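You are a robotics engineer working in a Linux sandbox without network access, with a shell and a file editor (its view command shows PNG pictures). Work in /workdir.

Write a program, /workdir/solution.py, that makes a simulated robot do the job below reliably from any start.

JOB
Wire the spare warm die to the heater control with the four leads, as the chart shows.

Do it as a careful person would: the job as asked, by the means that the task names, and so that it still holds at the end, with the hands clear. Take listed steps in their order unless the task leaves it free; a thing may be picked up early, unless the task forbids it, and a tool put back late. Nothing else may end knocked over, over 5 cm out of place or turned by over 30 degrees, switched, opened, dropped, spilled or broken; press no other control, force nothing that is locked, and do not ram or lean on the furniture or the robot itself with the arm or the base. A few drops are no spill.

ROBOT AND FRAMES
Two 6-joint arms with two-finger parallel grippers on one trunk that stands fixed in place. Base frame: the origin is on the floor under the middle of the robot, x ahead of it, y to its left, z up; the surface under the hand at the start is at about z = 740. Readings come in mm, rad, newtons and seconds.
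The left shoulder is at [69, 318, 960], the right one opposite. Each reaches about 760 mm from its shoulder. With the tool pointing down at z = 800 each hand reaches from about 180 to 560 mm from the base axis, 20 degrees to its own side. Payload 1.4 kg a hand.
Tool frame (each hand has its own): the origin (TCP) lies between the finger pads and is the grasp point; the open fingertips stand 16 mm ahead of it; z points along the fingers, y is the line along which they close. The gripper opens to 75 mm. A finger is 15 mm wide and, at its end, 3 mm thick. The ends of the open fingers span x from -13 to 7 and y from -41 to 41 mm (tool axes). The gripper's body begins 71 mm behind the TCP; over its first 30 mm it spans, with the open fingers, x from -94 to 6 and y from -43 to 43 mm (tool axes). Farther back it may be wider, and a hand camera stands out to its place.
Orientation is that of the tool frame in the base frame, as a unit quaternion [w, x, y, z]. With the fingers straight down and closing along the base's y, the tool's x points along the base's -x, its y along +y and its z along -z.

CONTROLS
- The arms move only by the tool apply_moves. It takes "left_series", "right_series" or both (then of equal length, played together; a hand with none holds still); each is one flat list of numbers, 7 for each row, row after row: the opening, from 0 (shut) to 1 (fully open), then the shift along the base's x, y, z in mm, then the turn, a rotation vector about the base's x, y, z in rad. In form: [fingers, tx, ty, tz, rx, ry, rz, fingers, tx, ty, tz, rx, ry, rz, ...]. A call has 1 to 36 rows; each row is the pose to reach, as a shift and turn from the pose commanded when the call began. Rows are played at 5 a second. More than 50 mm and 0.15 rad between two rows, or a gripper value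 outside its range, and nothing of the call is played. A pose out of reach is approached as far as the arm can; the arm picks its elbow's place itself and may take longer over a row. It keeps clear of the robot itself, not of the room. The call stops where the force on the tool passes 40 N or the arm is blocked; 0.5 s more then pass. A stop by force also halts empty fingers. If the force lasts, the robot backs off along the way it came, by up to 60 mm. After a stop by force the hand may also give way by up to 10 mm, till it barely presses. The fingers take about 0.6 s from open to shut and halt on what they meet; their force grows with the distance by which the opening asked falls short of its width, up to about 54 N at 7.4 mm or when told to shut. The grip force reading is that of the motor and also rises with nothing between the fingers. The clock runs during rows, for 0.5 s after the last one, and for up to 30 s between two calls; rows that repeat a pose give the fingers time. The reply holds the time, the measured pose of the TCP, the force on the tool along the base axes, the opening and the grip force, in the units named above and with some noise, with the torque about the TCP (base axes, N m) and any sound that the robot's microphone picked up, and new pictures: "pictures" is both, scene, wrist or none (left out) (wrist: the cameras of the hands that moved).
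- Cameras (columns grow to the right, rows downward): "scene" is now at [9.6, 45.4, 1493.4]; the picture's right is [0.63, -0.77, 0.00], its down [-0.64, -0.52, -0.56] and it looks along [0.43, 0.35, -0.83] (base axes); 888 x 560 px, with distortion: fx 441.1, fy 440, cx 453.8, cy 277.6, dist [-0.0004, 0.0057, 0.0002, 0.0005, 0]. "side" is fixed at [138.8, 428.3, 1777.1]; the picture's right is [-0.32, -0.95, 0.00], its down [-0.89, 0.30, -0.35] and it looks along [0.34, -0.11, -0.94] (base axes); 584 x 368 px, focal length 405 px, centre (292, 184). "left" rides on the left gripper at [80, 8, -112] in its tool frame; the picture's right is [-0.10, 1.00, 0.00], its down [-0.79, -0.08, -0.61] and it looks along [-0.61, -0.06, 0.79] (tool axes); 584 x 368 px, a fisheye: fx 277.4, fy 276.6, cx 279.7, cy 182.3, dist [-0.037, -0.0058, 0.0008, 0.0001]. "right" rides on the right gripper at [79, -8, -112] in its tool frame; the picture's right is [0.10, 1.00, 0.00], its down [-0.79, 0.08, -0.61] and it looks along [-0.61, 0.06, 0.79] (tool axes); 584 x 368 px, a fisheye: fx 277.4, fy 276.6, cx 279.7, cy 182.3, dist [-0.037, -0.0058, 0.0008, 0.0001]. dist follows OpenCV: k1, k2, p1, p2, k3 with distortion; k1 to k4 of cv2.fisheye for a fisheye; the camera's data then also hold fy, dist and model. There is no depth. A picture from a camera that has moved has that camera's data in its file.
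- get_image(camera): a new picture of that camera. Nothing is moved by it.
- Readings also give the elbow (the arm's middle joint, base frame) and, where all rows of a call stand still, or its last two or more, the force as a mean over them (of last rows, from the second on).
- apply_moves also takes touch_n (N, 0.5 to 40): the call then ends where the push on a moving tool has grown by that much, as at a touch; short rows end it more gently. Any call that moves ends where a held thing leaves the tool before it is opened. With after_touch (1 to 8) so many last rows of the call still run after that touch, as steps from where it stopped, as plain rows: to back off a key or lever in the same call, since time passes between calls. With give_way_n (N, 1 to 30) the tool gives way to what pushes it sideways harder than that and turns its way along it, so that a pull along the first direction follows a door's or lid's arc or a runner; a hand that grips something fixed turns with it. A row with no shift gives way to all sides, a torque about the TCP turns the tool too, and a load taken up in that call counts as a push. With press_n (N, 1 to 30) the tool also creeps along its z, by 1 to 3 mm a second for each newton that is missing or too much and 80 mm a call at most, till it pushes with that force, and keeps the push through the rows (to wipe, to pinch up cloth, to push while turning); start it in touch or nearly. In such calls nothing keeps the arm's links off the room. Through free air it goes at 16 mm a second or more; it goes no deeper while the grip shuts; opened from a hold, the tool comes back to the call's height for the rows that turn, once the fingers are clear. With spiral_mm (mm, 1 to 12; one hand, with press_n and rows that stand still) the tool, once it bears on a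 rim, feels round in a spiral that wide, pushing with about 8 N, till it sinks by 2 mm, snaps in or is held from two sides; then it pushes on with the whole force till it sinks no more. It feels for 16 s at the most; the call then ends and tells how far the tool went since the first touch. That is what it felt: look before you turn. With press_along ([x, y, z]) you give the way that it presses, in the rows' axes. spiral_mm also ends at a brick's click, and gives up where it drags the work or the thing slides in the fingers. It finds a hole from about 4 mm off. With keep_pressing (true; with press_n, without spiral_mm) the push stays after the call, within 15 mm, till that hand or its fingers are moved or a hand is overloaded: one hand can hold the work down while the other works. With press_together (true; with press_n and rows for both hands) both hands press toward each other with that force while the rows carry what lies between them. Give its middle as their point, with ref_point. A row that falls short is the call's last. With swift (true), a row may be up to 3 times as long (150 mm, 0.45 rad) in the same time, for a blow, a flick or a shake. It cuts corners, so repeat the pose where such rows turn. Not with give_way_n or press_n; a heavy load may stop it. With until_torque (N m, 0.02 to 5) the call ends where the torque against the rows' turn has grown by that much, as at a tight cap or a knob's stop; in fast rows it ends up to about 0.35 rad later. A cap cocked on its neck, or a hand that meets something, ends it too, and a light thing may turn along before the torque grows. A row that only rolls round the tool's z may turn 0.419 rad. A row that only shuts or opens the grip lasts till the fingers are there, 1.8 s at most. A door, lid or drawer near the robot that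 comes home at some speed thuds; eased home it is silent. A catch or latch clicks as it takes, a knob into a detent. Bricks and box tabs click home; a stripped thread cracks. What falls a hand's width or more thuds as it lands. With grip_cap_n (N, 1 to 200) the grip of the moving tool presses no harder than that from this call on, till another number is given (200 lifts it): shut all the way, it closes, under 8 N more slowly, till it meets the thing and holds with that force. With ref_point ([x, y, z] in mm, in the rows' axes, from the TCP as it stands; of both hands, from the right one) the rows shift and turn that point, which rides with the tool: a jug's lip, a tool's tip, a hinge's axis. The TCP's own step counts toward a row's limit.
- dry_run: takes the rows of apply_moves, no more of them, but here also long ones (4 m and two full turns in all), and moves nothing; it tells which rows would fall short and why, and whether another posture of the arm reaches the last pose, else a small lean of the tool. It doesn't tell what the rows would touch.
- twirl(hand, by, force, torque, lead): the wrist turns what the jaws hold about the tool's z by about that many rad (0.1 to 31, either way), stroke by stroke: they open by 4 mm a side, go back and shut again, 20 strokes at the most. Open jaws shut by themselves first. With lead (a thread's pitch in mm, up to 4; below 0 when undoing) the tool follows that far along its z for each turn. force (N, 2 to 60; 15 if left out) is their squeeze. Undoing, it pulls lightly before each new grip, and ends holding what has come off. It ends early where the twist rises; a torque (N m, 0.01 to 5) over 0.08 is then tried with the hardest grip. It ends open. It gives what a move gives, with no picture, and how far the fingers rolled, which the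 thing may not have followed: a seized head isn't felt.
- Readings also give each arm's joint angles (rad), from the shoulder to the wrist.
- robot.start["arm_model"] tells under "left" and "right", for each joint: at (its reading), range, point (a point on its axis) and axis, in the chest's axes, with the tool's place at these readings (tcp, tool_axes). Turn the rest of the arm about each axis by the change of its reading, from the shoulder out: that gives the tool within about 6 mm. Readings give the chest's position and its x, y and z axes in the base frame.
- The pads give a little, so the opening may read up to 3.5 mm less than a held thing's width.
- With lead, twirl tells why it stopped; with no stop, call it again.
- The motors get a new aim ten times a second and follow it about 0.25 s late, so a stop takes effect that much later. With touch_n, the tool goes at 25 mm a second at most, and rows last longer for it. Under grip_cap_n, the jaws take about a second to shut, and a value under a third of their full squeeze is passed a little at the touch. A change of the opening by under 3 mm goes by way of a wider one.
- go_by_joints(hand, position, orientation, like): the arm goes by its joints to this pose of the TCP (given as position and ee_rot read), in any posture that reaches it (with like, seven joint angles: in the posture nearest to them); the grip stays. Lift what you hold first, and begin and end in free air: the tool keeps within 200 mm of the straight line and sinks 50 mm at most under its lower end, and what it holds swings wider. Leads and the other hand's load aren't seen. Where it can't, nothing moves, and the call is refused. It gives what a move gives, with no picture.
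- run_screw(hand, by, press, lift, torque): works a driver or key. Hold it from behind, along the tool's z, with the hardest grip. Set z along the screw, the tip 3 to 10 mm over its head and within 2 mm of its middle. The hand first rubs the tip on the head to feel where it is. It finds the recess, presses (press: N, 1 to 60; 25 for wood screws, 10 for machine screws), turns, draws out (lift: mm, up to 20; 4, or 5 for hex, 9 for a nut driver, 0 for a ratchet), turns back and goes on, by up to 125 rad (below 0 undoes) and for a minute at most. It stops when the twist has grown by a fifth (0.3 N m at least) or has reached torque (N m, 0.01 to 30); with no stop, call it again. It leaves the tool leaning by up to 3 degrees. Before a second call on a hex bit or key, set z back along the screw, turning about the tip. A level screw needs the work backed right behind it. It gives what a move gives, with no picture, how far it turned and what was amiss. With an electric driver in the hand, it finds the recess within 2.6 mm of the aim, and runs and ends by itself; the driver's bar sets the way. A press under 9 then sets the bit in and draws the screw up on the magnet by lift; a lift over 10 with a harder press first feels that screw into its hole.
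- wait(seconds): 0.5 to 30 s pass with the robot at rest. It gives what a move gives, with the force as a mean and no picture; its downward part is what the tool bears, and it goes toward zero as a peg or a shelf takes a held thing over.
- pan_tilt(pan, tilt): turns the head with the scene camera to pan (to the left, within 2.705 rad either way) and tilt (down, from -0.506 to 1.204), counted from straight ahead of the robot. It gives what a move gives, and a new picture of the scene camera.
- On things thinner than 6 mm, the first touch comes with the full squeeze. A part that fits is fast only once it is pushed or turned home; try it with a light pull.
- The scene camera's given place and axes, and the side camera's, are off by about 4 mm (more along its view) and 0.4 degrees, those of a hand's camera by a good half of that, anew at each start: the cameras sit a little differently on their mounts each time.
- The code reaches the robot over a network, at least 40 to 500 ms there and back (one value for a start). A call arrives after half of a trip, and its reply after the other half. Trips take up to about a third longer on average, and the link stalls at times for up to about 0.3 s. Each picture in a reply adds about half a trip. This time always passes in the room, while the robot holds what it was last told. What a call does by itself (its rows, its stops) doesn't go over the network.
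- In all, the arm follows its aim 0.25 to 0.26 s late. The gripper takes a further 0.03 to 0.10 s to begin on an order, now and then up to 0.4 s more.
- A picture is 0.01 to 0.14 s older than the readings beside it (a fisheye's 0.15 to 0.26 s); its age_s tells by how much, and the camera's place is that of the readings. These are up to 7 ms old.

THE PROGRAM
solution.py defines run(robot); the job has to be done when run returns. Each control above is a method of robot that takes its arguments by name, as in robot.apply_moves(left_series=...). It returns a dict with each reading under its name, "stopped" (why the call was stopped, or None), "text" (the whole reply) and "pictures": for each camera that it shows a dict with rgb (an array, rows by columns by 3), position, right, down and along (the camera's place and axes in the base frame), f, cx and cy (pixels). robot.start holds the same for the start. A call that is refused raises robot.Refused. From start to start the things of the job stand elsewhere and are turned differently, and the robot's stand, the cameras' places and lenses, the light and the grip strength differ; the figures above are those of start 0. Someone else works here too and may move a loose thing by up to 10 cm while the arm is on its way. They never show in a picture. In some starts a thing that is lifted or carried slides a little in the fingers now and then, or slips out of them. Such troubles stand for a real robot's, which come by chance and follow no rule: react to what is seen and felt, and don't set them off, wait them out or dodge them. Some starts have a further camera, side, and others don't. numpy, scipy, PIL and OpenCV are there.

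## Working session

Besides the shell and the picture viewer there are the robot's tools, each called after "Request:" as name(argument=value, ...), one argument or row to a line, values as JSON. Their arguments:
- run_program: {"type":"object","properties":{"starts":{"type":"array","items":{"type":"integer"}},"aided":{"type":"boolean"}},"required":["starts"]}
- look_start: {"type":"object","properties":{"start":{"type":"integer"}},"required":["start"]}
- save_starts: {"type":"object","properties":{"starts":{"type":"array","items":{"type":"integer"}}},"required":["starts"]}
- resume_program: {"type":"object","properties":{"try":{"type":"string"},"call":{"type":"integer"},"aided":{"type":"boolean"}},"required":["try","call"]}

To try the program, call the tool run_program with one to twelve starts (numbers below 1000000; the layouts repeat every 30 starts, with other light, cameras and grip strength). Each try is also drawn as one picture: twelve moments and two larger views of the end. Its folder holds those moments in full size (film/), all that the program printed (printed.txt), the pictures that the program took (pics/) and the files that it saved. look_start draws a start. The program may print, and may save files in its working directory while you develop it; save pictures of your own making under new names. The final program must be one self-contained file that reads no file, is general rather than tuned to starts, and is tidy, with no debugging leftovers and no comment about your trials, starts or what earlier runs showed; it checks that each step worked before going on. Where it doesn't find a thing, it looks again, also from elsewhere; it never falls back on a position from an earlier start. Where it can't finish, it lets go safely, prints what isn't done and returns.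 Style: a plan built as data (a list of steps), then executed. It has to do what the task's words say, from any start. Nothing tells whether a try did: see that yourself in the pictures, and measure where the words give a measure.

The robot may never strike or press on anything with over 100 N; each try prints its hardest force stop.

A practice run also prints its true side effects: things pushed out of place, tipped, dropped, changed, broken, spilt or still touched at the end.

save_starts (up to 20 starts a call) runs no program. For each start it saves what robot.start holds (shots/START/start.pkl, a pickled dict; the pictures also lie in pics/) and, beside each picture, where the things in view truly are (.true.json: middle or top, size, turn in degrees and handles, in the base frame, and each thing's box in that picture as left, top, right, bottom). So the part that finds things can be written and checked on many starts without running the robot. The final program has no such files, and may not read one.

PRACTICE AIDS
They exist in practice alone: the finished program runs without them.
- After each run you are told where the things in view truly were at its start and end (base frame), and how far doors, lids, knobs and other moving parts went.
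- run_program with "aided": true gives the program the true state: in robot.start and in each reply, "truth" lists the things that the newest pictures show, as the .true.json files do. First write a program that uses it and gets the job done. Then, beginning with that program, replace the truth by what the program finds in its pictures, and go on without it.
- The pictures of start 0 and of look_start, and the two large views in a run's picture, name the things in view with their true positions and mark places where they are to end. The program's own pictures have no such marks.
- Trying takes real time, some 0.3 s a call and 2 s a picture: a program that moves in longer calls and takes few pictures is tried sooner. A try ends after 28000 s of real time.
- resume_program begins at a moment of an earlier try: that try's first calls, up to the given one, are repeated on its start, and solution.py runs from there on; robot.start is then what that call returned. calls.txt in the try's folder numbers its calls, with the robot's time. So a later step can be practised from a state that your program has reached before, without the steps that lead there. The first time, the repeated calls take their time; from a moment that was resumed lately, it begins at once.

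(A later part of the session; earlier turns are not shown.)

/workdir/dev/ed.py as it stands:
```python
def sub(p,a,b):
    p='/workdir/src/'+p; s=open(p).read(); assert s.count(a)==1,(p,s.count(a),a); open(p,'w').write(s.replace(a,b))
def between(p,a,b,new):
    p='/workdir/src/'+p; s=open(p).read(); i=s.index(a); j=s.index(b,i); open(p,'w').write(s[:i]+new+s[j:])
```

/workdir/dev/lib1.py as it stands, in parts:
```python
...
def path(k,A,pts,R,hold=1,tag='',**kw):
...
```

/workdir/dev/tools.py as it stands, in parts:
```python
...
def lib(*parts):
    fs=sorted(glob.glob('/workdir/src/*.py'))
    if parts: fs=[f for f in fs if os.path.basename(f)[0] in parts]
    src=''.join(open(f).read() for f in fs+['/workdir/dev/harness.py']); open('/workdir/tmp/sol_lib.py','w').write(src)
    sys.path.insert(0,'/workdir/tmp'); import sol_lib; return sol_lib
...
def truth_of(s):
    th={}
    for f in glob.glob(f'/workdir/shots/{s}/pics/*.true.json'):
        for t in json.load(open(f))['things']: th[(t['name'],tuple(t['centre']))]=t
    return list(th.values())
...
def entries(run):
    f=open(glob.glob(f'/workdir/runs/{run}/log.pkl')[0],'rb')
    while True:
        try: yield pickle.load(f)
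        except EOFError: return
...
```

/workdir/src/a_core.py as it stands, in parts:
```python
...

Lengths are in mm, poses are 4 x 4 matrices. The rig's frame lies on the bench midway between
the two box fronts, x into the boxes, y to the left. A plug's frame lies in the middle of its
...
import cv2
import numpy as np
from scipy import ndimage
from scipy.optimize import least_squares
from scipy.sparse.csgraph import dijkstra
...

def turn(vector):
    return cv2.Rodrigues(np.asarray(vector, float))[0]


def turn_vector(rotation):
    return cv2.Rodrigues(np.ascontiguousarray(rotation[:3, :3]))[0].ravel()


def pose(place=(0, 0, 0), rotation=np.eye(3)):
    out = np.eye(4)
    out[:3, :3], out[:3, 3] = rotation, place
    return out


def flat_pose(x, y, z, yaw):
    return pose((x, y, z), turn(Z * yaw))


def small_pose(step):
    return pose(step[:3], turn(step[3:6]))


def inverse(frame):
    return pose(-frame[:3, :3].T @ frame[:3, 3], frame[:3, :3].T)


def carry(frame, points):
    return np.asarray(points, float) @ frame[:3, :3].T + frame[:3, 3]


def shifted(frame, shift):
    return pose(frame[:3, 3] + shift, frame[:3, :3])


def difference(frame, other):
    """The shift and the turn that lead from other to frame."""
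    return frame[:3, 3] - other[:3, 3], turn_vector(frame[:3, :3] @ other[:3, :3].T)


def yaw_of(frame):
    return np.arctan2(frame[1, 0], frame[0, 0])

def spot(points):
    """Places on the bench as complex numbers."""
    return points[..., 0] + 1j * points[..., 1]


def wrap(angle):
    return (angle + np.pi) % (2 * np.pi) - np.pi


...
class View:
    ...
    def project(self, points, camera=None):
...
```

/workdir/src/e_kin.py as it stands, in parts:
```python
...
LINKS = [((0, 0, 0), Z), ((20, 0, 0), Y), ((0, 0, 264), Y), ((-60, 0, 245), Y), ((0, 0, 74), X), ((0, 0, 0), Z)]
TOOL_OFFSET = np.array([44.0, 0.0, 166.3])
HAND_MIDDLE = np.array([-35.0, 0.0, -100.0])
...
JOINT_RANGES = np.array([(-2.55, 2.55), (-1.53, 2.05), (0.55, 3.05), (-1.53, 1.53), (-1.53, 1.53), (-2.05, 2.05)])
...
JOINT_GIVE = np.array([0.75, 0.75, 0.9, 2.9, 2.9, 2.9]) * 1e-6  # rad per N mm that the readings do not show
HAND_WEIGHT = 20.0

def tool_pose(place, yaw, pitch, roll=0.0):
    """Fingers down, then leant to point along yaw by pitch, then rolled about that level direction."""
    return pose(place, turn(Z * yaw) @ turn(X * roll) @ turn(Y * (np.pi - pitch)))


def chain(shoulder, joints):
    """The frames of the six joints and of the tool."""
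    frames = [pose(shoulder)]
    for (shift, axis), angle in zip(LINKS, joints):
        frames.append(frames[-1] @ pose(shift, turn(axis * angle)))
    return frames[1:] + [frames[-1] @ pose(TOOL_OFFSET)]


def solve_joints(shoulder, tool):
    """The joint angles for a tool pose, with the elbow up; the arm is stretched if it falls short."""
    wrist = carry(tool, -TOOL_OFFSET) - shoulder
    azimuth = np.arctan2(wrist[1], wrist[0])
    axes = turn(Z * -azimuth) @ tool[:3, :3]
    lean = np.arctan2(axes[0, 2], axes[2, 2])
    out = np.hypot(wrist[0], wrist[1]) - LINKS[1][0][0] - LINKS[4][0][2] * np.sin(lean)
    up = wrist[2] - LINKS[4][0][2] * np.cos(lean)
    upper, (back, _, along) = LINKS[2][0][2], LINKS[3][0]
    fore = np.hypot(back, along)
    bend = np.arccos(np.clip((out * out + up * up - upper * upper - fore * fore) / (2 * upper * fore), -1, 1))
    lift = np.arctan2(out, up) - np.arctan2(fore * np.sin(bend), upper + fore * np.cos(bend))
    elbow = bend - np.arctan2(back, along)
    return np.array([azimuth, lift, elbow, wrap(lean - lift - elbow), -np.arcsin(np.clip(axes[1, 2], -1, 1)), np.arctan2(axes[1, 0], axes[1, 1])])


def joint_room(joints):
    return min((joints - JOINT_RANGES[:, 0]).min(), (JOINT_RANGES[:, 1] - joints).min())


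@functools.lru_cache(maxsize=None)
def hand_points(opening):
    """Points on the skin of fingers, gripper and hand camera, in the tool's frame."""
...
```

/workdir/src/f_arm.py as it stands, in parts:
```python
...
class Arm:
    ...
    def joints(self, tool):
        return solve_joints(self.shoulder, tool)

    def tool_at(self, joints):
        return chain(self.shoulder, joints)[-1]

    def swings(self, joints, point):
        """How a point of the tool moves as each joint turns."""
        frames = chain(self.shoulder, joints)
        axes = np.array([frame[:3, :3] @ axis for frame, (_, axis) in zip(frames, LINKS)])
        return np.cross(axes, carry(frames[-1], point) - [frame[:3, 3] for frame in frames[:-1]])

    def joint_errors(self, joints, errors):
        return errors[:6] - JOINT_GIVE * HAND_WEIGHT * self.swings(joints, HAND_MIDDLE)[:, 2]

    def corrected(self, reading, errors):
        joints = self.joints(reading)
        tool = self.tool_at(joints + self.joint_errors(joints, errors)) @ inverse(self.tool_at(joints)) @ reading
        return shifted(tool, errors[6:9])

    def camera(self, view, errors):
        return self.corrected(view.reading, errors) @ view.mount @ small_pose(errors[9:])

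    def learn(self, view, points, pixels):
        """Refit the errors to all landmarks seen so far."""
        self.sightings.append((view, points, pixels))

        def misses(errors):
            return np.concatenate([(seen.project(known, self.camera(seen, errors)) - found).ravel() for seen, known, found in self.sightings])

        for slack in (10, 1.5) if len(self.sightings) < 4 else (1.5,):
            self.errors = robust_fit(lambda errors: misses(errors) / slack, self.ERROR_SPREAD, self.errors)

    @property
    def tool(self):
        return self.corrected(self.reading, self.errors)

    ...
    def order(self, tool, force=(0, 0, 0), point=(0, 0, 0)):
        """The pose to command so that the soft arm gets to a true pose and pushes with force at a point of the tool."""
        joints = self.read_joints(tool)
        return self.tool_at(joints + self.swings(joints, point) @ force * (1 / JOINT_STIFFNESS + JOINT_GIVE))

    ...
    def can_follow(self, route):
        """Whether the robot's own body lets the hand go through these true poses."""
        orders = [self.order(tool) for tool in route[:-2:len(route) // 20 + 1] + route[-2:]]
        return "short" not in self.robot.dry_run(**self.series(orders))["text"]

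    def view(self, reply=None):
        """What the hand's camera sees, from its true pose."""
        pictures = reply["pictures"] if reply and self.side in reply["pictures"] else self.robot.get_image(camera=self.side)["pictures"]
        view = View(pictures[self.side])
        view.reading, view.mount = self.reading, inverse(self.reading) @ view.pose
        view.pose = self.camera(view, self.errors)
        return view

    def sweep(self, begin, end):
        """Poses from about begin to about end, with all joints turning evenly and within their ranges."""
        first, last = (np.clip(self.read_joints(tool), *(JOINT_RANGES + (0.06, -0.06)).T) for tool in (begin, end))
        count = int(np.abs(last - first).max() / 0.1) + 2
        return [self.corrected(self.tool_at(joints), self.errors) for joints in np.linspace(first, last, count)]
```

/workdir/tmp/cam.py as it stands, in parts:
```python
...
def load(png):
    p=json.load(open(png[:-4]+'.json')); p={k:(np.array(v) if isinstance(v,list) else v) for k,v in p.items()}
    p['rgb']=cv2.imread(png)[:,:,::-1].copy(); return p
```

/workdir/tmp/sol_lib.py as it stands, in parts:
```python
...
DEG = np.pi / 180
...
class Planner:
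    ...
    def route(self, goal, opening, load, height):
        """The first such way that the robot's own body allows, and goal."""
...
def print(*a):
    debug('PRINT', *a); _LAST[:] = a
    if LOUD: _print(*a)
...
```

View /workdir/tmp/a.png

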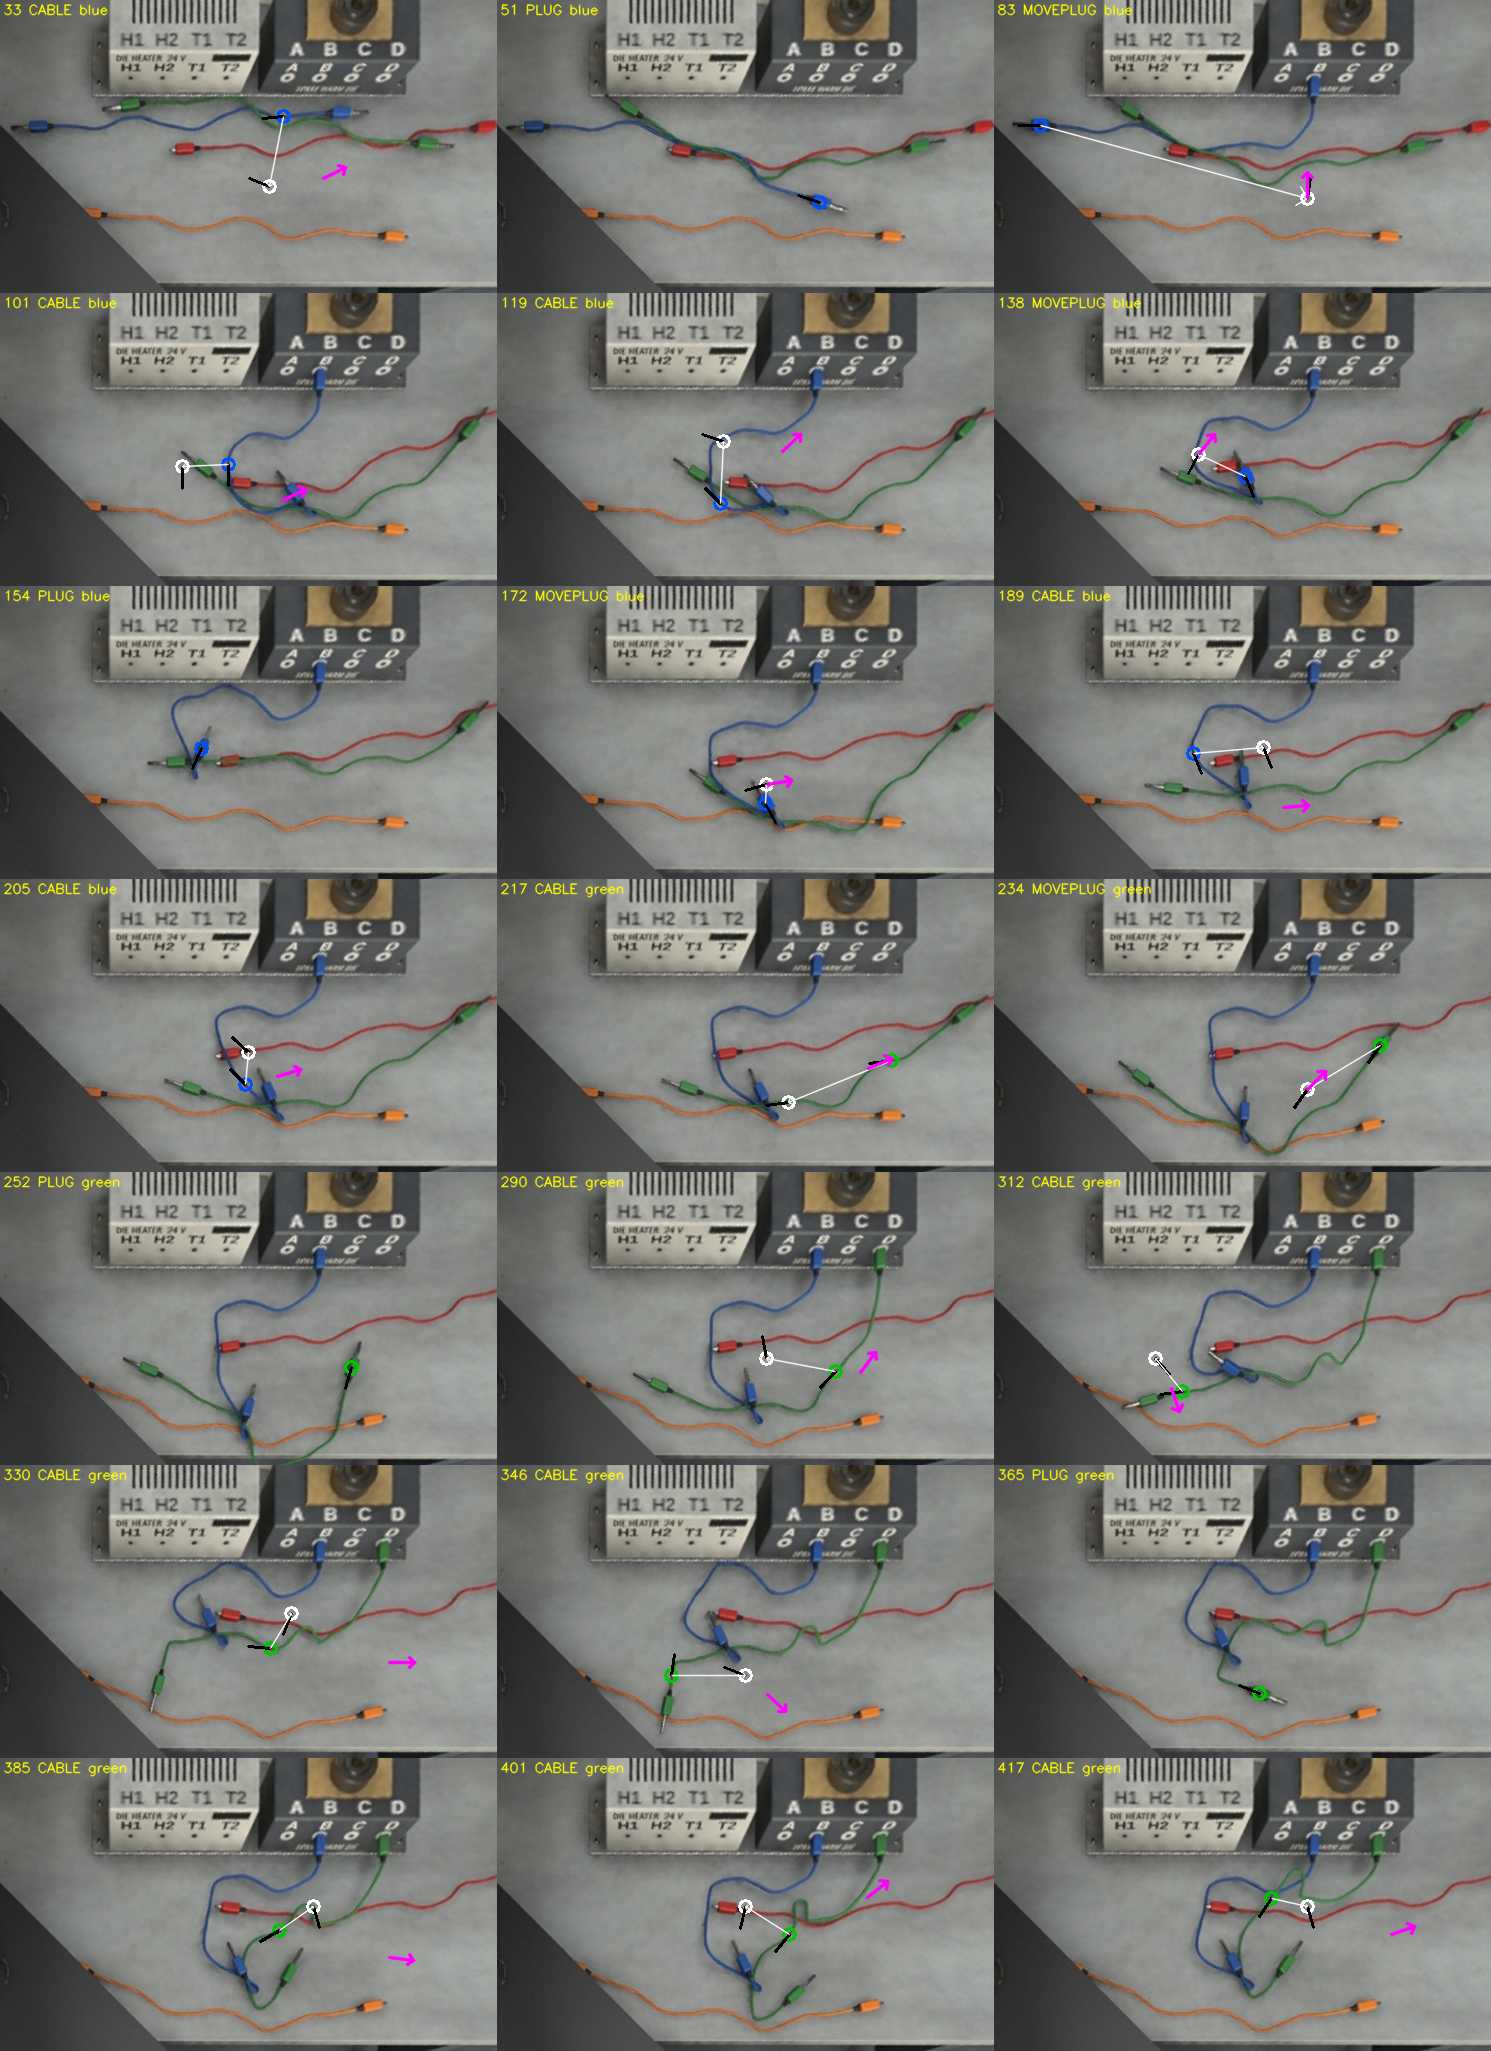

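```bash
cd /workdir && cat tmp/lay.py; python3 - <<'E'
import sys; sys.path.insert(0,'dev')
from tools import *
S=lib(); DEG=S.DEG
R=pickle.load(open('tmp/rigs.pkl','rb')); print(type(R), len(R))
k=list(R)[0]; print(k, R[k])
print(truth_of(0))
E
```

```text
import sys; sys.path.insert(0,'/workdir/dev')
from tools import *
S=lib('a','b','c','d'); rigs=pickle.load(open('/workdir/tmp/rigs.pkl','rb'))
N=[S.flat_pose(540,330,740,0),S.flat_pose(438,269,740,np.pi/4),S.flat_pose(502,191,740,np.pi/4)]
ims=[]; col={'red':(0,0,255),'orange':(0,140,255),'green':(0,170,0),'blue':(255,60,0)}
for s in range(30):
    rig=min(N,key=lambda n:np.linalg.norm(n[:2,3]-rigs[s][:2,3]))
    if s in (3,19,25,28,29): rig=min(N[1:],key=lambda n:np.linalg.norm(n[:2,3]-rigs[s][:2,3]))
    th=truth_of(s)+(truth_of(s+30) if s<20 else []); im=np.full((300,370,3),255,np.uint8); k=.33
    px=lambda p:(int(185-(p[1]-250)*k),int(290-p[0]*k))
    for sg in (1,-1): cv2.polylines(im,[np.array([px(p) for p in S.carry(rig,[[0,14*sg,0],[0,222*sg,0],[92,222*sg,0],[92,14*sg,0]])])],True,(0,0,0))
    cv2.circle(im,px((60,300)),8,(0,0,0)); cv2.circle(im,px((60,300)),int(530*k),(200,200,200)); cv2.line(im,px((130,-400)),px((130,400)),(150,150,150))
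    for c,ps in true_plugs(S,th).items():
        for p in ps: cv2.arrowedLine(im,px(S.carry(p,[-30,0,0])),px(S.carry(p,[25,0,0])),col[c],2,tipLength=.4)
    for t in th:
        if t['name'].endswith('lead'): cv2.line(im,px(t['corners'][0]),px(max(t['corners'],key=lambda e:np.linalg.norm(np.subtract(e,t['corners'][0])))),col[t['name'].split()[0]],1)
        elif 'plug' not in t['name']:
            F=S.flat_pose(*t['centre'],np.radians(t['yaw'])); a,b=np.array(t['size'][:2])/2
            cv2.polylines(im,[np.array([px(p) for p in S.carry(F,[[a,b,0],[a,-b,0],[-a,-b,0],[-a,b,0]])])],True,(120,120,120))
    cv2.putText(im,str(s),(3,14),0,.5,(0,0,0)); cv2.rectangle(im,(0,0),(369,299),(0,0,0)); ims.append(im)
sheet(ims,5)
<class 'dict'> 50
0 [[  1.    0.    0.  540.9]
 [  0.    1.    0.  336.8]
 [  0.    0.    1.  740. ]
 [  0.    0.    0.    1. ]]
[{'name': 'red lead', 'centre': [403.0, 276.0, 743.0], 'corners': [[384.0, 60.0, 747.0], [384.0, 60.0, 747.0], [424.0, 492.0, 747.0], [424.0, 492.0, 747.0]], 'top_z': 747.0, 'box': [45, 200, 159, 219]}, {'name': 'red plug', 'centre': [426.0, 515.0, 747.0], 'size': [14.0, 14.0, 50.0], 'yaw': 123.0, 'tilt': 90, 'foot_top_z': [740.0, 754.0], 'box': [219, 216, 243, 228]}, {'name': 'red plug', 'centre': [381.0, 38.0, 747.0], 'size': [14.0, 14.0, 50.0], 'yaw': -142.0, 'tilt': 90, 'foot_top_z': [740.0, 754.0], 'box': [35, 200, 46, 209]}, {'name': 'orange lead', 'centre': [301.0, 295.0, 743.0], 'corners': [[281.0, 511.0, 747.0], [323.0, 79.0, 747.0], [323.0, 79.0, 747.0], [281.0, 511.0, 747.0]], 'top_z': 747.0, 'box': [38, 144, 204, 185]}, {'name': 'orange plug', 'centre': [279.0, 534.0, 747.0], 'size': [14.0, 14.0, 50.0], 'yaw': 122.0, 'tilt': 90, 'foot_top_z': [740.0, 754.0], 'box': [204, 135, 239, 150]}, {'name': 'orange plug', 'centre':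 [325.0, 57.0, 747.0], 'size': [14.0, 14.0, 50.0], 'yaw': -123.0, 'tilt': 90, 'foot_top_z': [740.0, 754.0], 'box': [29, 180, 39, 189]}, {'name': 'green lead', 'centre': [502.0, 299.0, 743.0], 'corners': [[500.0, 516.0, 747.0], [502.0, 82.0, 747.0], [502.0, 82.0, 747.0], [500.0, 516.0, 747.0]], 'top_z': 747.0, 'box': [73, 232, 236, 258]}, {'name': 'green plug', 'centre': [499.0, 549.0, 747.0], 'size': [14.0, 14.0, 70.0], 'yaw': 82.0, 'tilt': 90, 'foot_top_z': [740.0, 754.0], 'box': [236, 245, 274, 255]}, {'name': 'green plug', 'centre': [502.0, 49.0, 747.0], 'size': [14.0, 14.0, 70.0], 'yaw': -85.0, 'tilt': 90, 'foot_top_z': [740.0, 754.0], 'box': [58, 235, 74, 245]}, {'name': 'blue lead', 'centre': [521.0, 434.0, 743.0], 'corners': [[523.0, 651.0, 747.0], [523.0, 217.0, 747.0], [523.0, 217.0, 747.0], [523.0, 651.0, 747.0]], 'top_z': 747.0, 'box': [114, 242, 310, 262]}, {'name': 'blue plug', 'centre': [523.0, 684.0, 747.0], 'size': [14.0, 14.0, 70.0], 'yaw': 59.0, 'tilt': 90, 'foot_top_z': [740.0, 754.0], 'box': [310, 250, 348, 261]}, {'name': 'blue plug', 'centre': [523.0, 184.0, 747.0], 'size': [14.0, 14.0, 70.0], 'yaw': -87.0, 'tilt': 90, 'foot_top_z': [740.0, 754.0], 'box': [94, 244, 116, 255]}]
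```

```bash
cd /workdir && cp -r src tmp/src_v1 && python3 - <<'E'
import scipy, numpy as np, timeit, cv2
from scipy.spatial.transform import Rotation
print(scipy.__version__, np.__version__)
v=np.array([0,0,.3]); 
print(timeit.timeit(lambda:Rotation.from_rotvec(v).as_matrix(),number=5000)/5000*1e6, timeit.timeit(lambda:cv2.Rodrigues(v)[0],number=5000)/5000*1e6)
E
grep -n "errors\|approach" runs/021_start15/debug.txt runs/021_start19/debug.txt runs/019_start13/debug.txt | cut -c1-170; sed -n '/^\[342\]/,/^\[371\]/p' runs/021_start15/debug.txt | cut -c1-150 | head -50
```

```text
1.16.1 2.3.5
3.5648106000735424 4.705569399811793
runs/021_start15/debug.txt:19:[30] errors [ 0.  -0.6  0.6  3.5 -1.2  2.4] [24.3  6.3  1.   0.4 -1.7 -3.2] [-0.2 -0.1 -0. ]
runs/021_start15/debug.txt:20:[30] approach H1 1.71 16 35 18.0
runs/021_start15/debug.txt:21:[30] approach C 0.0 10 0 22.0
runs/021_start15/debug.txt:22:[30] approach H2 0.26 10 15 22.0
runs/021_start15/debug.txt:23:[30] approach A 0.0 10 0 22.0
runs/021_start15/debug.txt:24:[30] approach T1 0.0 10 0 42.0
runs/021_start15/debug.txt:25:[30] approach D 0.0 10 0 42.0
runs/021_start15/debug.txt:26:[30] approach T2 0.0 10 0 42.0
runs/021_start15/debug.txt:27:[30] approach B 0.0 10 0 42.0
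runs/021_start15/debug.txt:144:[199]    .. left hand out of reach, approached as far as the arm can: row 4 (row 4: the arm would meet the robot's body; short by 4.0 mm an
runs/021_start15/debug.txt:313:[418]    .. left hand out of reach, approached as far as the arm can: row 3 (row 3: the arm would meet the robot's body; short by 8.0 mm an
runs/021_start15/debug.txt:315:[419]    .. left hand out of reach, approached as far as the arm can: row 1 (row 1: the arm would meet the robot's body; short by 8.0 mm an
runs/021_start15/debug.txt:316:[420]    .. left hand out of reach, approached as far as the arm can: row 1 (row 1: the arm would meet the robot's body; short by 6.0 mm an
runs/021_start19/debug.txt:19:[29] errors [ 0.1 -0.7  0.3  5.3  1.9  1.7] [30.9  5.  -3.   0.5 -0.6 -2.1] [-0.   0.2  0.1]
runs/021_start19/debug.txt:20:[29] approach H1 0.0 10 0 22.0
runs/021_start19/debug.txt:21:[29] approach C 0.09 10 -5 22.0
runs/021_start19/debug.txt:22:[29] approach H2 0.0 10 0 22.0
runs/021_start19/debug.txt:23:[29] approach A 0.0 10 0 22.0
runs/021_start19/debug.txt:24:[29] approach T1 0.0 10 0 42.0
runs/021_start19/debug.txt:25:[29] approach D 0.3 10 -15 42.0
runs/021_start19/debug.txt:26:[29] approach T2 0.0 10 0 42.0
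runs/021_start19/debug.txt:27:[29] approach B 0.0 10 0 42.0
runs/019_start13/debug.txt:17:[19] errors [ 0.1 -0.2  0.7 -1.7 -0.4 -2.8] [ 3.5  9.2  8.   1.   0.3 -1.6] [-0.2  0.1  0. ]
[342] survey {'red': (1, 43), 'orange': (2, 39), 'green': (0, 51), 'blue': (2, 39)}
[342] gap C 4.3 -0.0 1.27
[342] gap D 2.2 -0.7 1.27
[342] gap T1 0.1 0.7 1.24
[342]   PLUG red [-199.  -79. -108.] -> H1 strain 0.00 leeway 1
[342] tight route -24.27565022278417
[345]      plug seen [ 3.8 -2.2  0.2] -3 1.23 1.0
[346]      plug seen [ 0.2 -0.4  0.3] 0 1.15 1.0
[348]      down [-0.6 -0.8  2.3]
[349]      shut 12.8
[349]      held [ 2.9  0.5 -0.5] 0.8 roll 35
[352]      refit [ 4.1 -0.5 -2. ] [-0.6 -5.  -0.1] 1.0 2.1
[355]       push 0.0 [-9.8 -1.2  0.3] ([281.0, 376.0, 785.0], 91)
[356]       push 0 [-9.6 -0.5  0.6] ([280.0, 376.0, 785.0], 91)
[357]       push 3 [-8.3 -0.1  1. ] ([280.0, 377.0, 786.0], 90)
[358]       push 6 [-7.   1.   1.5] ([280.0, 378.0, 787.0], 90)
[359]       push 9 [-6.9  1.4  1.8] ([280.0, 378.0, 788.0], 90)
[360]       push 12 [-7.   2.4  2.1] ([280.0, 378.0, 788.0], 90)
[361]       push 15 [-6.6  2.4  2.4] ([280.0, 378.0, 788.0], 90)
[362]       push 0 [-9.1  1.4  1.9] ([280.0, 377.0, 787.0], 90)
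[363]       push -0.0 [-14.7   1.   -1. ] ([275.0, 375.0, 784.0], 91)
[364]       push -0.0 [-18.9   1.1  -0.4] ([272.0, 372.0, 785.0], 91)
[365]       push 0 [-19.9   0.3  -0.2] ([272.0, 371.0, 785.0], 91)
[366] PRINT Setback: the hand's camera did not find the sockets
[371] tight route 9.229125670421237
```

```bash
cd /workdir && PYTHONPATH=dev python3 - <<'E'
from ed import *
between('a_core.py','def turn(vector):','def spot(points):','''def turn(vector):
    return Rotation.from_rotvec(vector).as_matrix()


def about(axis, angle):
    return turn(np.multiply.outer(angle, axis))


def turn_vector(rotation):
    return Rotation.from_matrix(rotation[:3, :3]).as_rotvec()


def pose(place=(0, 0, 0), rotation=np.eye(3)):
    out = np.zeros(max(np.shape(place)[:-1], np.shape(rotation)[:-2]) + (4, 4))
    out[..., :3, :3], out[..., :3, 3], out[..., 3, 3] = rotation, place, 1
    return out


def flat_pose(x, y, z, yaw):
    return pose(np.stack(np.broadcast_arrays(x, y, z), axis=-1), about(Z, yaw))


def small_pose(step):
    return pose(step[:3], turn(step[3:6]))


def carry(frame, points):
    origin = frame[..., :3, 3] if np.ndim(points) == 1 else frame[..., None, :3, 3]
    return np.asarray(points, float) @ frame[..., :3, :3].swapaxes(-1, -2) + origin


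def shifted(frame, shift):
    return pose(frame[..., :3, 3] + shift, frame[..., :3, :3])


def difference(frame, other):
    """The shift and the turn that lead from other to frame."""
    return frame[:3, 3] - other[:3, 3], turn_vector(frame[:3, :3] @ other[:3, :3].T)


def yaw_of(frame):
    return np.arctan2(frame[..., 1, 0], frame[..., 0, 0])


''')
sub('a_core.py','import numpy as np\n','import numpy as np\nfrom numpy.linalg import inv as inverse\n')
sub('a_core.py','Lengths are in mm, poses are 4 x 4 matrices. The rig','Lengths are in mm, poses are 4 x 4 matrices or stacks of them. The rig')
between('e_kin.py','def tool_pose(','@functools','''def tool_pose(place, yaw, pitch, roll=0.0):
    """Fingers down, then leant to point along yaw by pitch, then rolled about that level direction."""
    return pose(place, about(Z, yaw) @ about(X, roll) @ about(Y, np.pi - pitch))


def chain(shoulder, joints):
    """The frames of the six joints and of the tool."""
    frames = [pose(shoulder)]
    for (shift, axis), angle in zip(LINKS, joints.T):
        frames.append(frames[-1] @ pose(shift, about(axis, angle)))
    return frames[1:] + [frames[-1] @ pose(TOOL_OFFSET)]


def solve_joints(shoulder, tool):
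    """The joint angles for a tool pose, with the elbow up; the arm is stretched if it falls short."""
    x, y, z = (carry(tool, -TOOL_OFFSET) - shoulder).T
    azimuth = np.arctan2(y, x)
    axes = about(Z, -azimuth) @ tool[..., :3, :3]
    lean = np.arctan2(axes[..., 0, 2], axes[..., 2, 2])
    out = np.hypot(x, y) - LINKS[1][0][0] - LINKS[4][0][2] * np.sin(lean)
    up = z - LINKS[4][0][2] * np.cos(lean)
    upper, (back, _, along) = LINKS[2][0][2], LINKS[3][0]
    fore = np.hypot(back, along)
    bend = np.arccos(np.clip((out * out + up * up - upper * upper - fore * fore) / (2 * upper * fore), -1, 1))
    lift = np.arctan2(out, up) - np.arctan2(fore * np.sin(bend), upper + fore * np.cos(bend))
    elbow = bend - np.arctan2(back, along)
    tilt, spin = -np.arcsin(np.clip(axes[..., 1, 2], -1, 1)), np.arctan2(axes[..., 1, 0], axes[..., 1, 1])
    return np.stack([azimuth, lift, elbow, wrap(lean - lift - elbow), tilt, spin], axis=-1)


def joint_room(joints):
    return np.minimum(joints - JOINT_RANGES[:, 0], JOINT_RANGES[:, 1] - joints).min(axis=-1)


''')
between('f_arm.py','    def swings(','    def corrected(','''    def swings(self, joints, point):
        """How a point of the tool moves as each joint turns."""
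        *frames, tool = chain(self.shoulder, joints)
        axes = np.stack([frame[..., :3, :3] @ axis for frame, (_, axis) in zip(frames, LINKS)], axis=-2)
        return np.cross(axes, carry(tool, [point]) - np.stack([frame[..., :3, 3] for frame in frames], axis=-2))

    def joint_errors(self, joints, errors):
        return errors[:6] - JOINT_GIVE * HAND_WEIGHT * self.swings(joints, HAND_MIDDLE)[..., 2]

''')
between('f_arm.py','    def camera(self','        for slack in','''    def learn(self, view, points, pixels):
        """Refit the errors to all landmarks seen so far."""
        self.sightings.append((view, points, pixels))
        readings = np.array([seen.reading for seen, _, _ in self.sightings])

        def misses(errors):
            cameras = self.corrected(readings, errors) @ view.mount @ small_pose(errors[9:])
            return np.concatenate([(seen.project(known, camera) - found).ravel() for (seen, known, found), camera in zip(self.sightings, cameras)])

''')
sub('f_arm.py','view.pose = self.camera(view, self.errors)','view.pose = self.tool @ view.mount @ small_pose(self.errors[9:])')
sub('f_arm.py','''        orders = [self.order(tool) for tool in route[:-2:len(route) // 20 + 1] + route[-2:]]
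''','''        orders = self.order(np.r_[route[:-2:len(route) // 20 + 1], route[-2:]])
''')
sub('f_arm.py','''        return [self.corrected(self.tool_at(joints), self.errors) for joints in np.linspace(first, last, count)]
''','''        return self.corrected(self.tool_at(np.linspace(first, last, count)), self.errors)
''')
E
grep -n "turn(Z \*\|turn(X \*\|about" src/*.py | cut -c1-170; python3 - <<'E'
import sys; sys.path.insert(0,'/workdir/dev')
from tools import *
M=[]
for n,t,d in entries('021_start19'):
    if n>35: break
    if t=='apply_moves' and d[1].get('pictures'):
        r=d[1]; p=r['pictures']['left']
        from scipy.spatial.transform import Rotation
        w,*a=r['left_ee_rot']; R=Rotation.from_quat([*a,w]).as_matrix()
        print(R.T@(np.array(p['position'])-r['left_position']), (R.T@p['along'])*57.3)
E
```

```text
src/a_core.py:47:def about(axis, angle):
src/a_core.py:62:    return pose(np.stack(np.broadcast_arrays(x, y, z), axis=-1), about(Z, yaw))
src/b_fronts.py:3:# Letters as strokes about their middle, at the size of the socket labels.
src/b_fronts.py:88:    The pose may differ from view.pose by a shift and a turn about pivot, of about spread (mm, rad).
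src/b_fronts.py:90:    about = pose(pivot)
src/b_fronts.py:93:        return about @ small_pose(step) @ inverse(about) @ view.pose
src/c_plugs.py:41:    spread tells how far guess may be off: along and about the plug's own axes.
src/c_plugs.py:76:                return sample(paint, view.project(places[:, None] + points.reshape(-1, 3) @ turn(Z * yaw).T))
src/c_plugs.py:78:            sight = turn(Z * -yaw) @ (centre - view.pose[:3, 3])
src/d_survey.py:35:                image, _ = bench_map(view, view.grey, middle[2], centre + turn(Z * yaw) @ middle, half + margin, scale, yaw)
src/d_survey.py:39:                best = value, flat_pose(*(centre + turn(Z * yaw) @ (X * offset[1] - Y * offset[0]) / scale)[:2], BENCH, yaw)
src/d_survey.py:124:    return rig @ pose((-gap - BODY[0], SOCKETS[socket], SOCKET_HEIGHT), turn(X * roll))
src/e_kin.py:16:    """Fingers down, then leant to point along yaw by pitch, then rolled about that level direction."""
src/e_kin.py:17:    return pose(place, about(Z, yaw) @ about(X, roll) @ about(Y, np.pi - pitch))
src/e_kin.py:24:        frames.append(frames[-1] @ pose(shift, about(axis, angle)))
src/e_kin.py:32:    axes = about(Z, -azimuth) @ tool[..., :3, :3]
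src/f_arm.py:128:        """Poses from about begin to about end, with all joints turning evenly and within their ranges."""
src/g_cell.py:8:Approach = collections.namedtuple("Approach", "hold roll standoff")  # to a socket; the roll is about the plug's pin
src/g_cell.py:26:        (pitch, ahead), axes = self.hold, self.target[:3, :3] @ turn(Z * self.skew)
src/g_cell.py:28:        up = axes @ turn(X * self.roll) @ Z
[  80.11    7.52 -112.2 ] [-34.94  -3.53  45.28]
[  79.2     7.13 -112.1 ] [-34.92  -3.4   45.3 ]
[  79.53    7.36 -111.86] [-34.96  -3.46  45.27]
[  79.12    7.5  -112.07] [-34.96  -3.44  45.26]
[  79.4     7.02 -111.6 ] [-34.9   -3.45  45.31]
[  79.45    7.52 -112.06] [-34.9   -3.44  45.32]
[  79.94    7.48 -111.37] [-34.94  -3.52  45.28]
[  79.81    7.41 -111.88] [-34.92  -3.48  45.29]
[  80.25    7.24 -111.92] [-35.03  -3.45  45.21]
[  80.07    7.74 -112.17] [-34.91  -3.47  45.3 ]
[  80.14    7.73 -112.02] [-34.89  -3.49  45.32]
```

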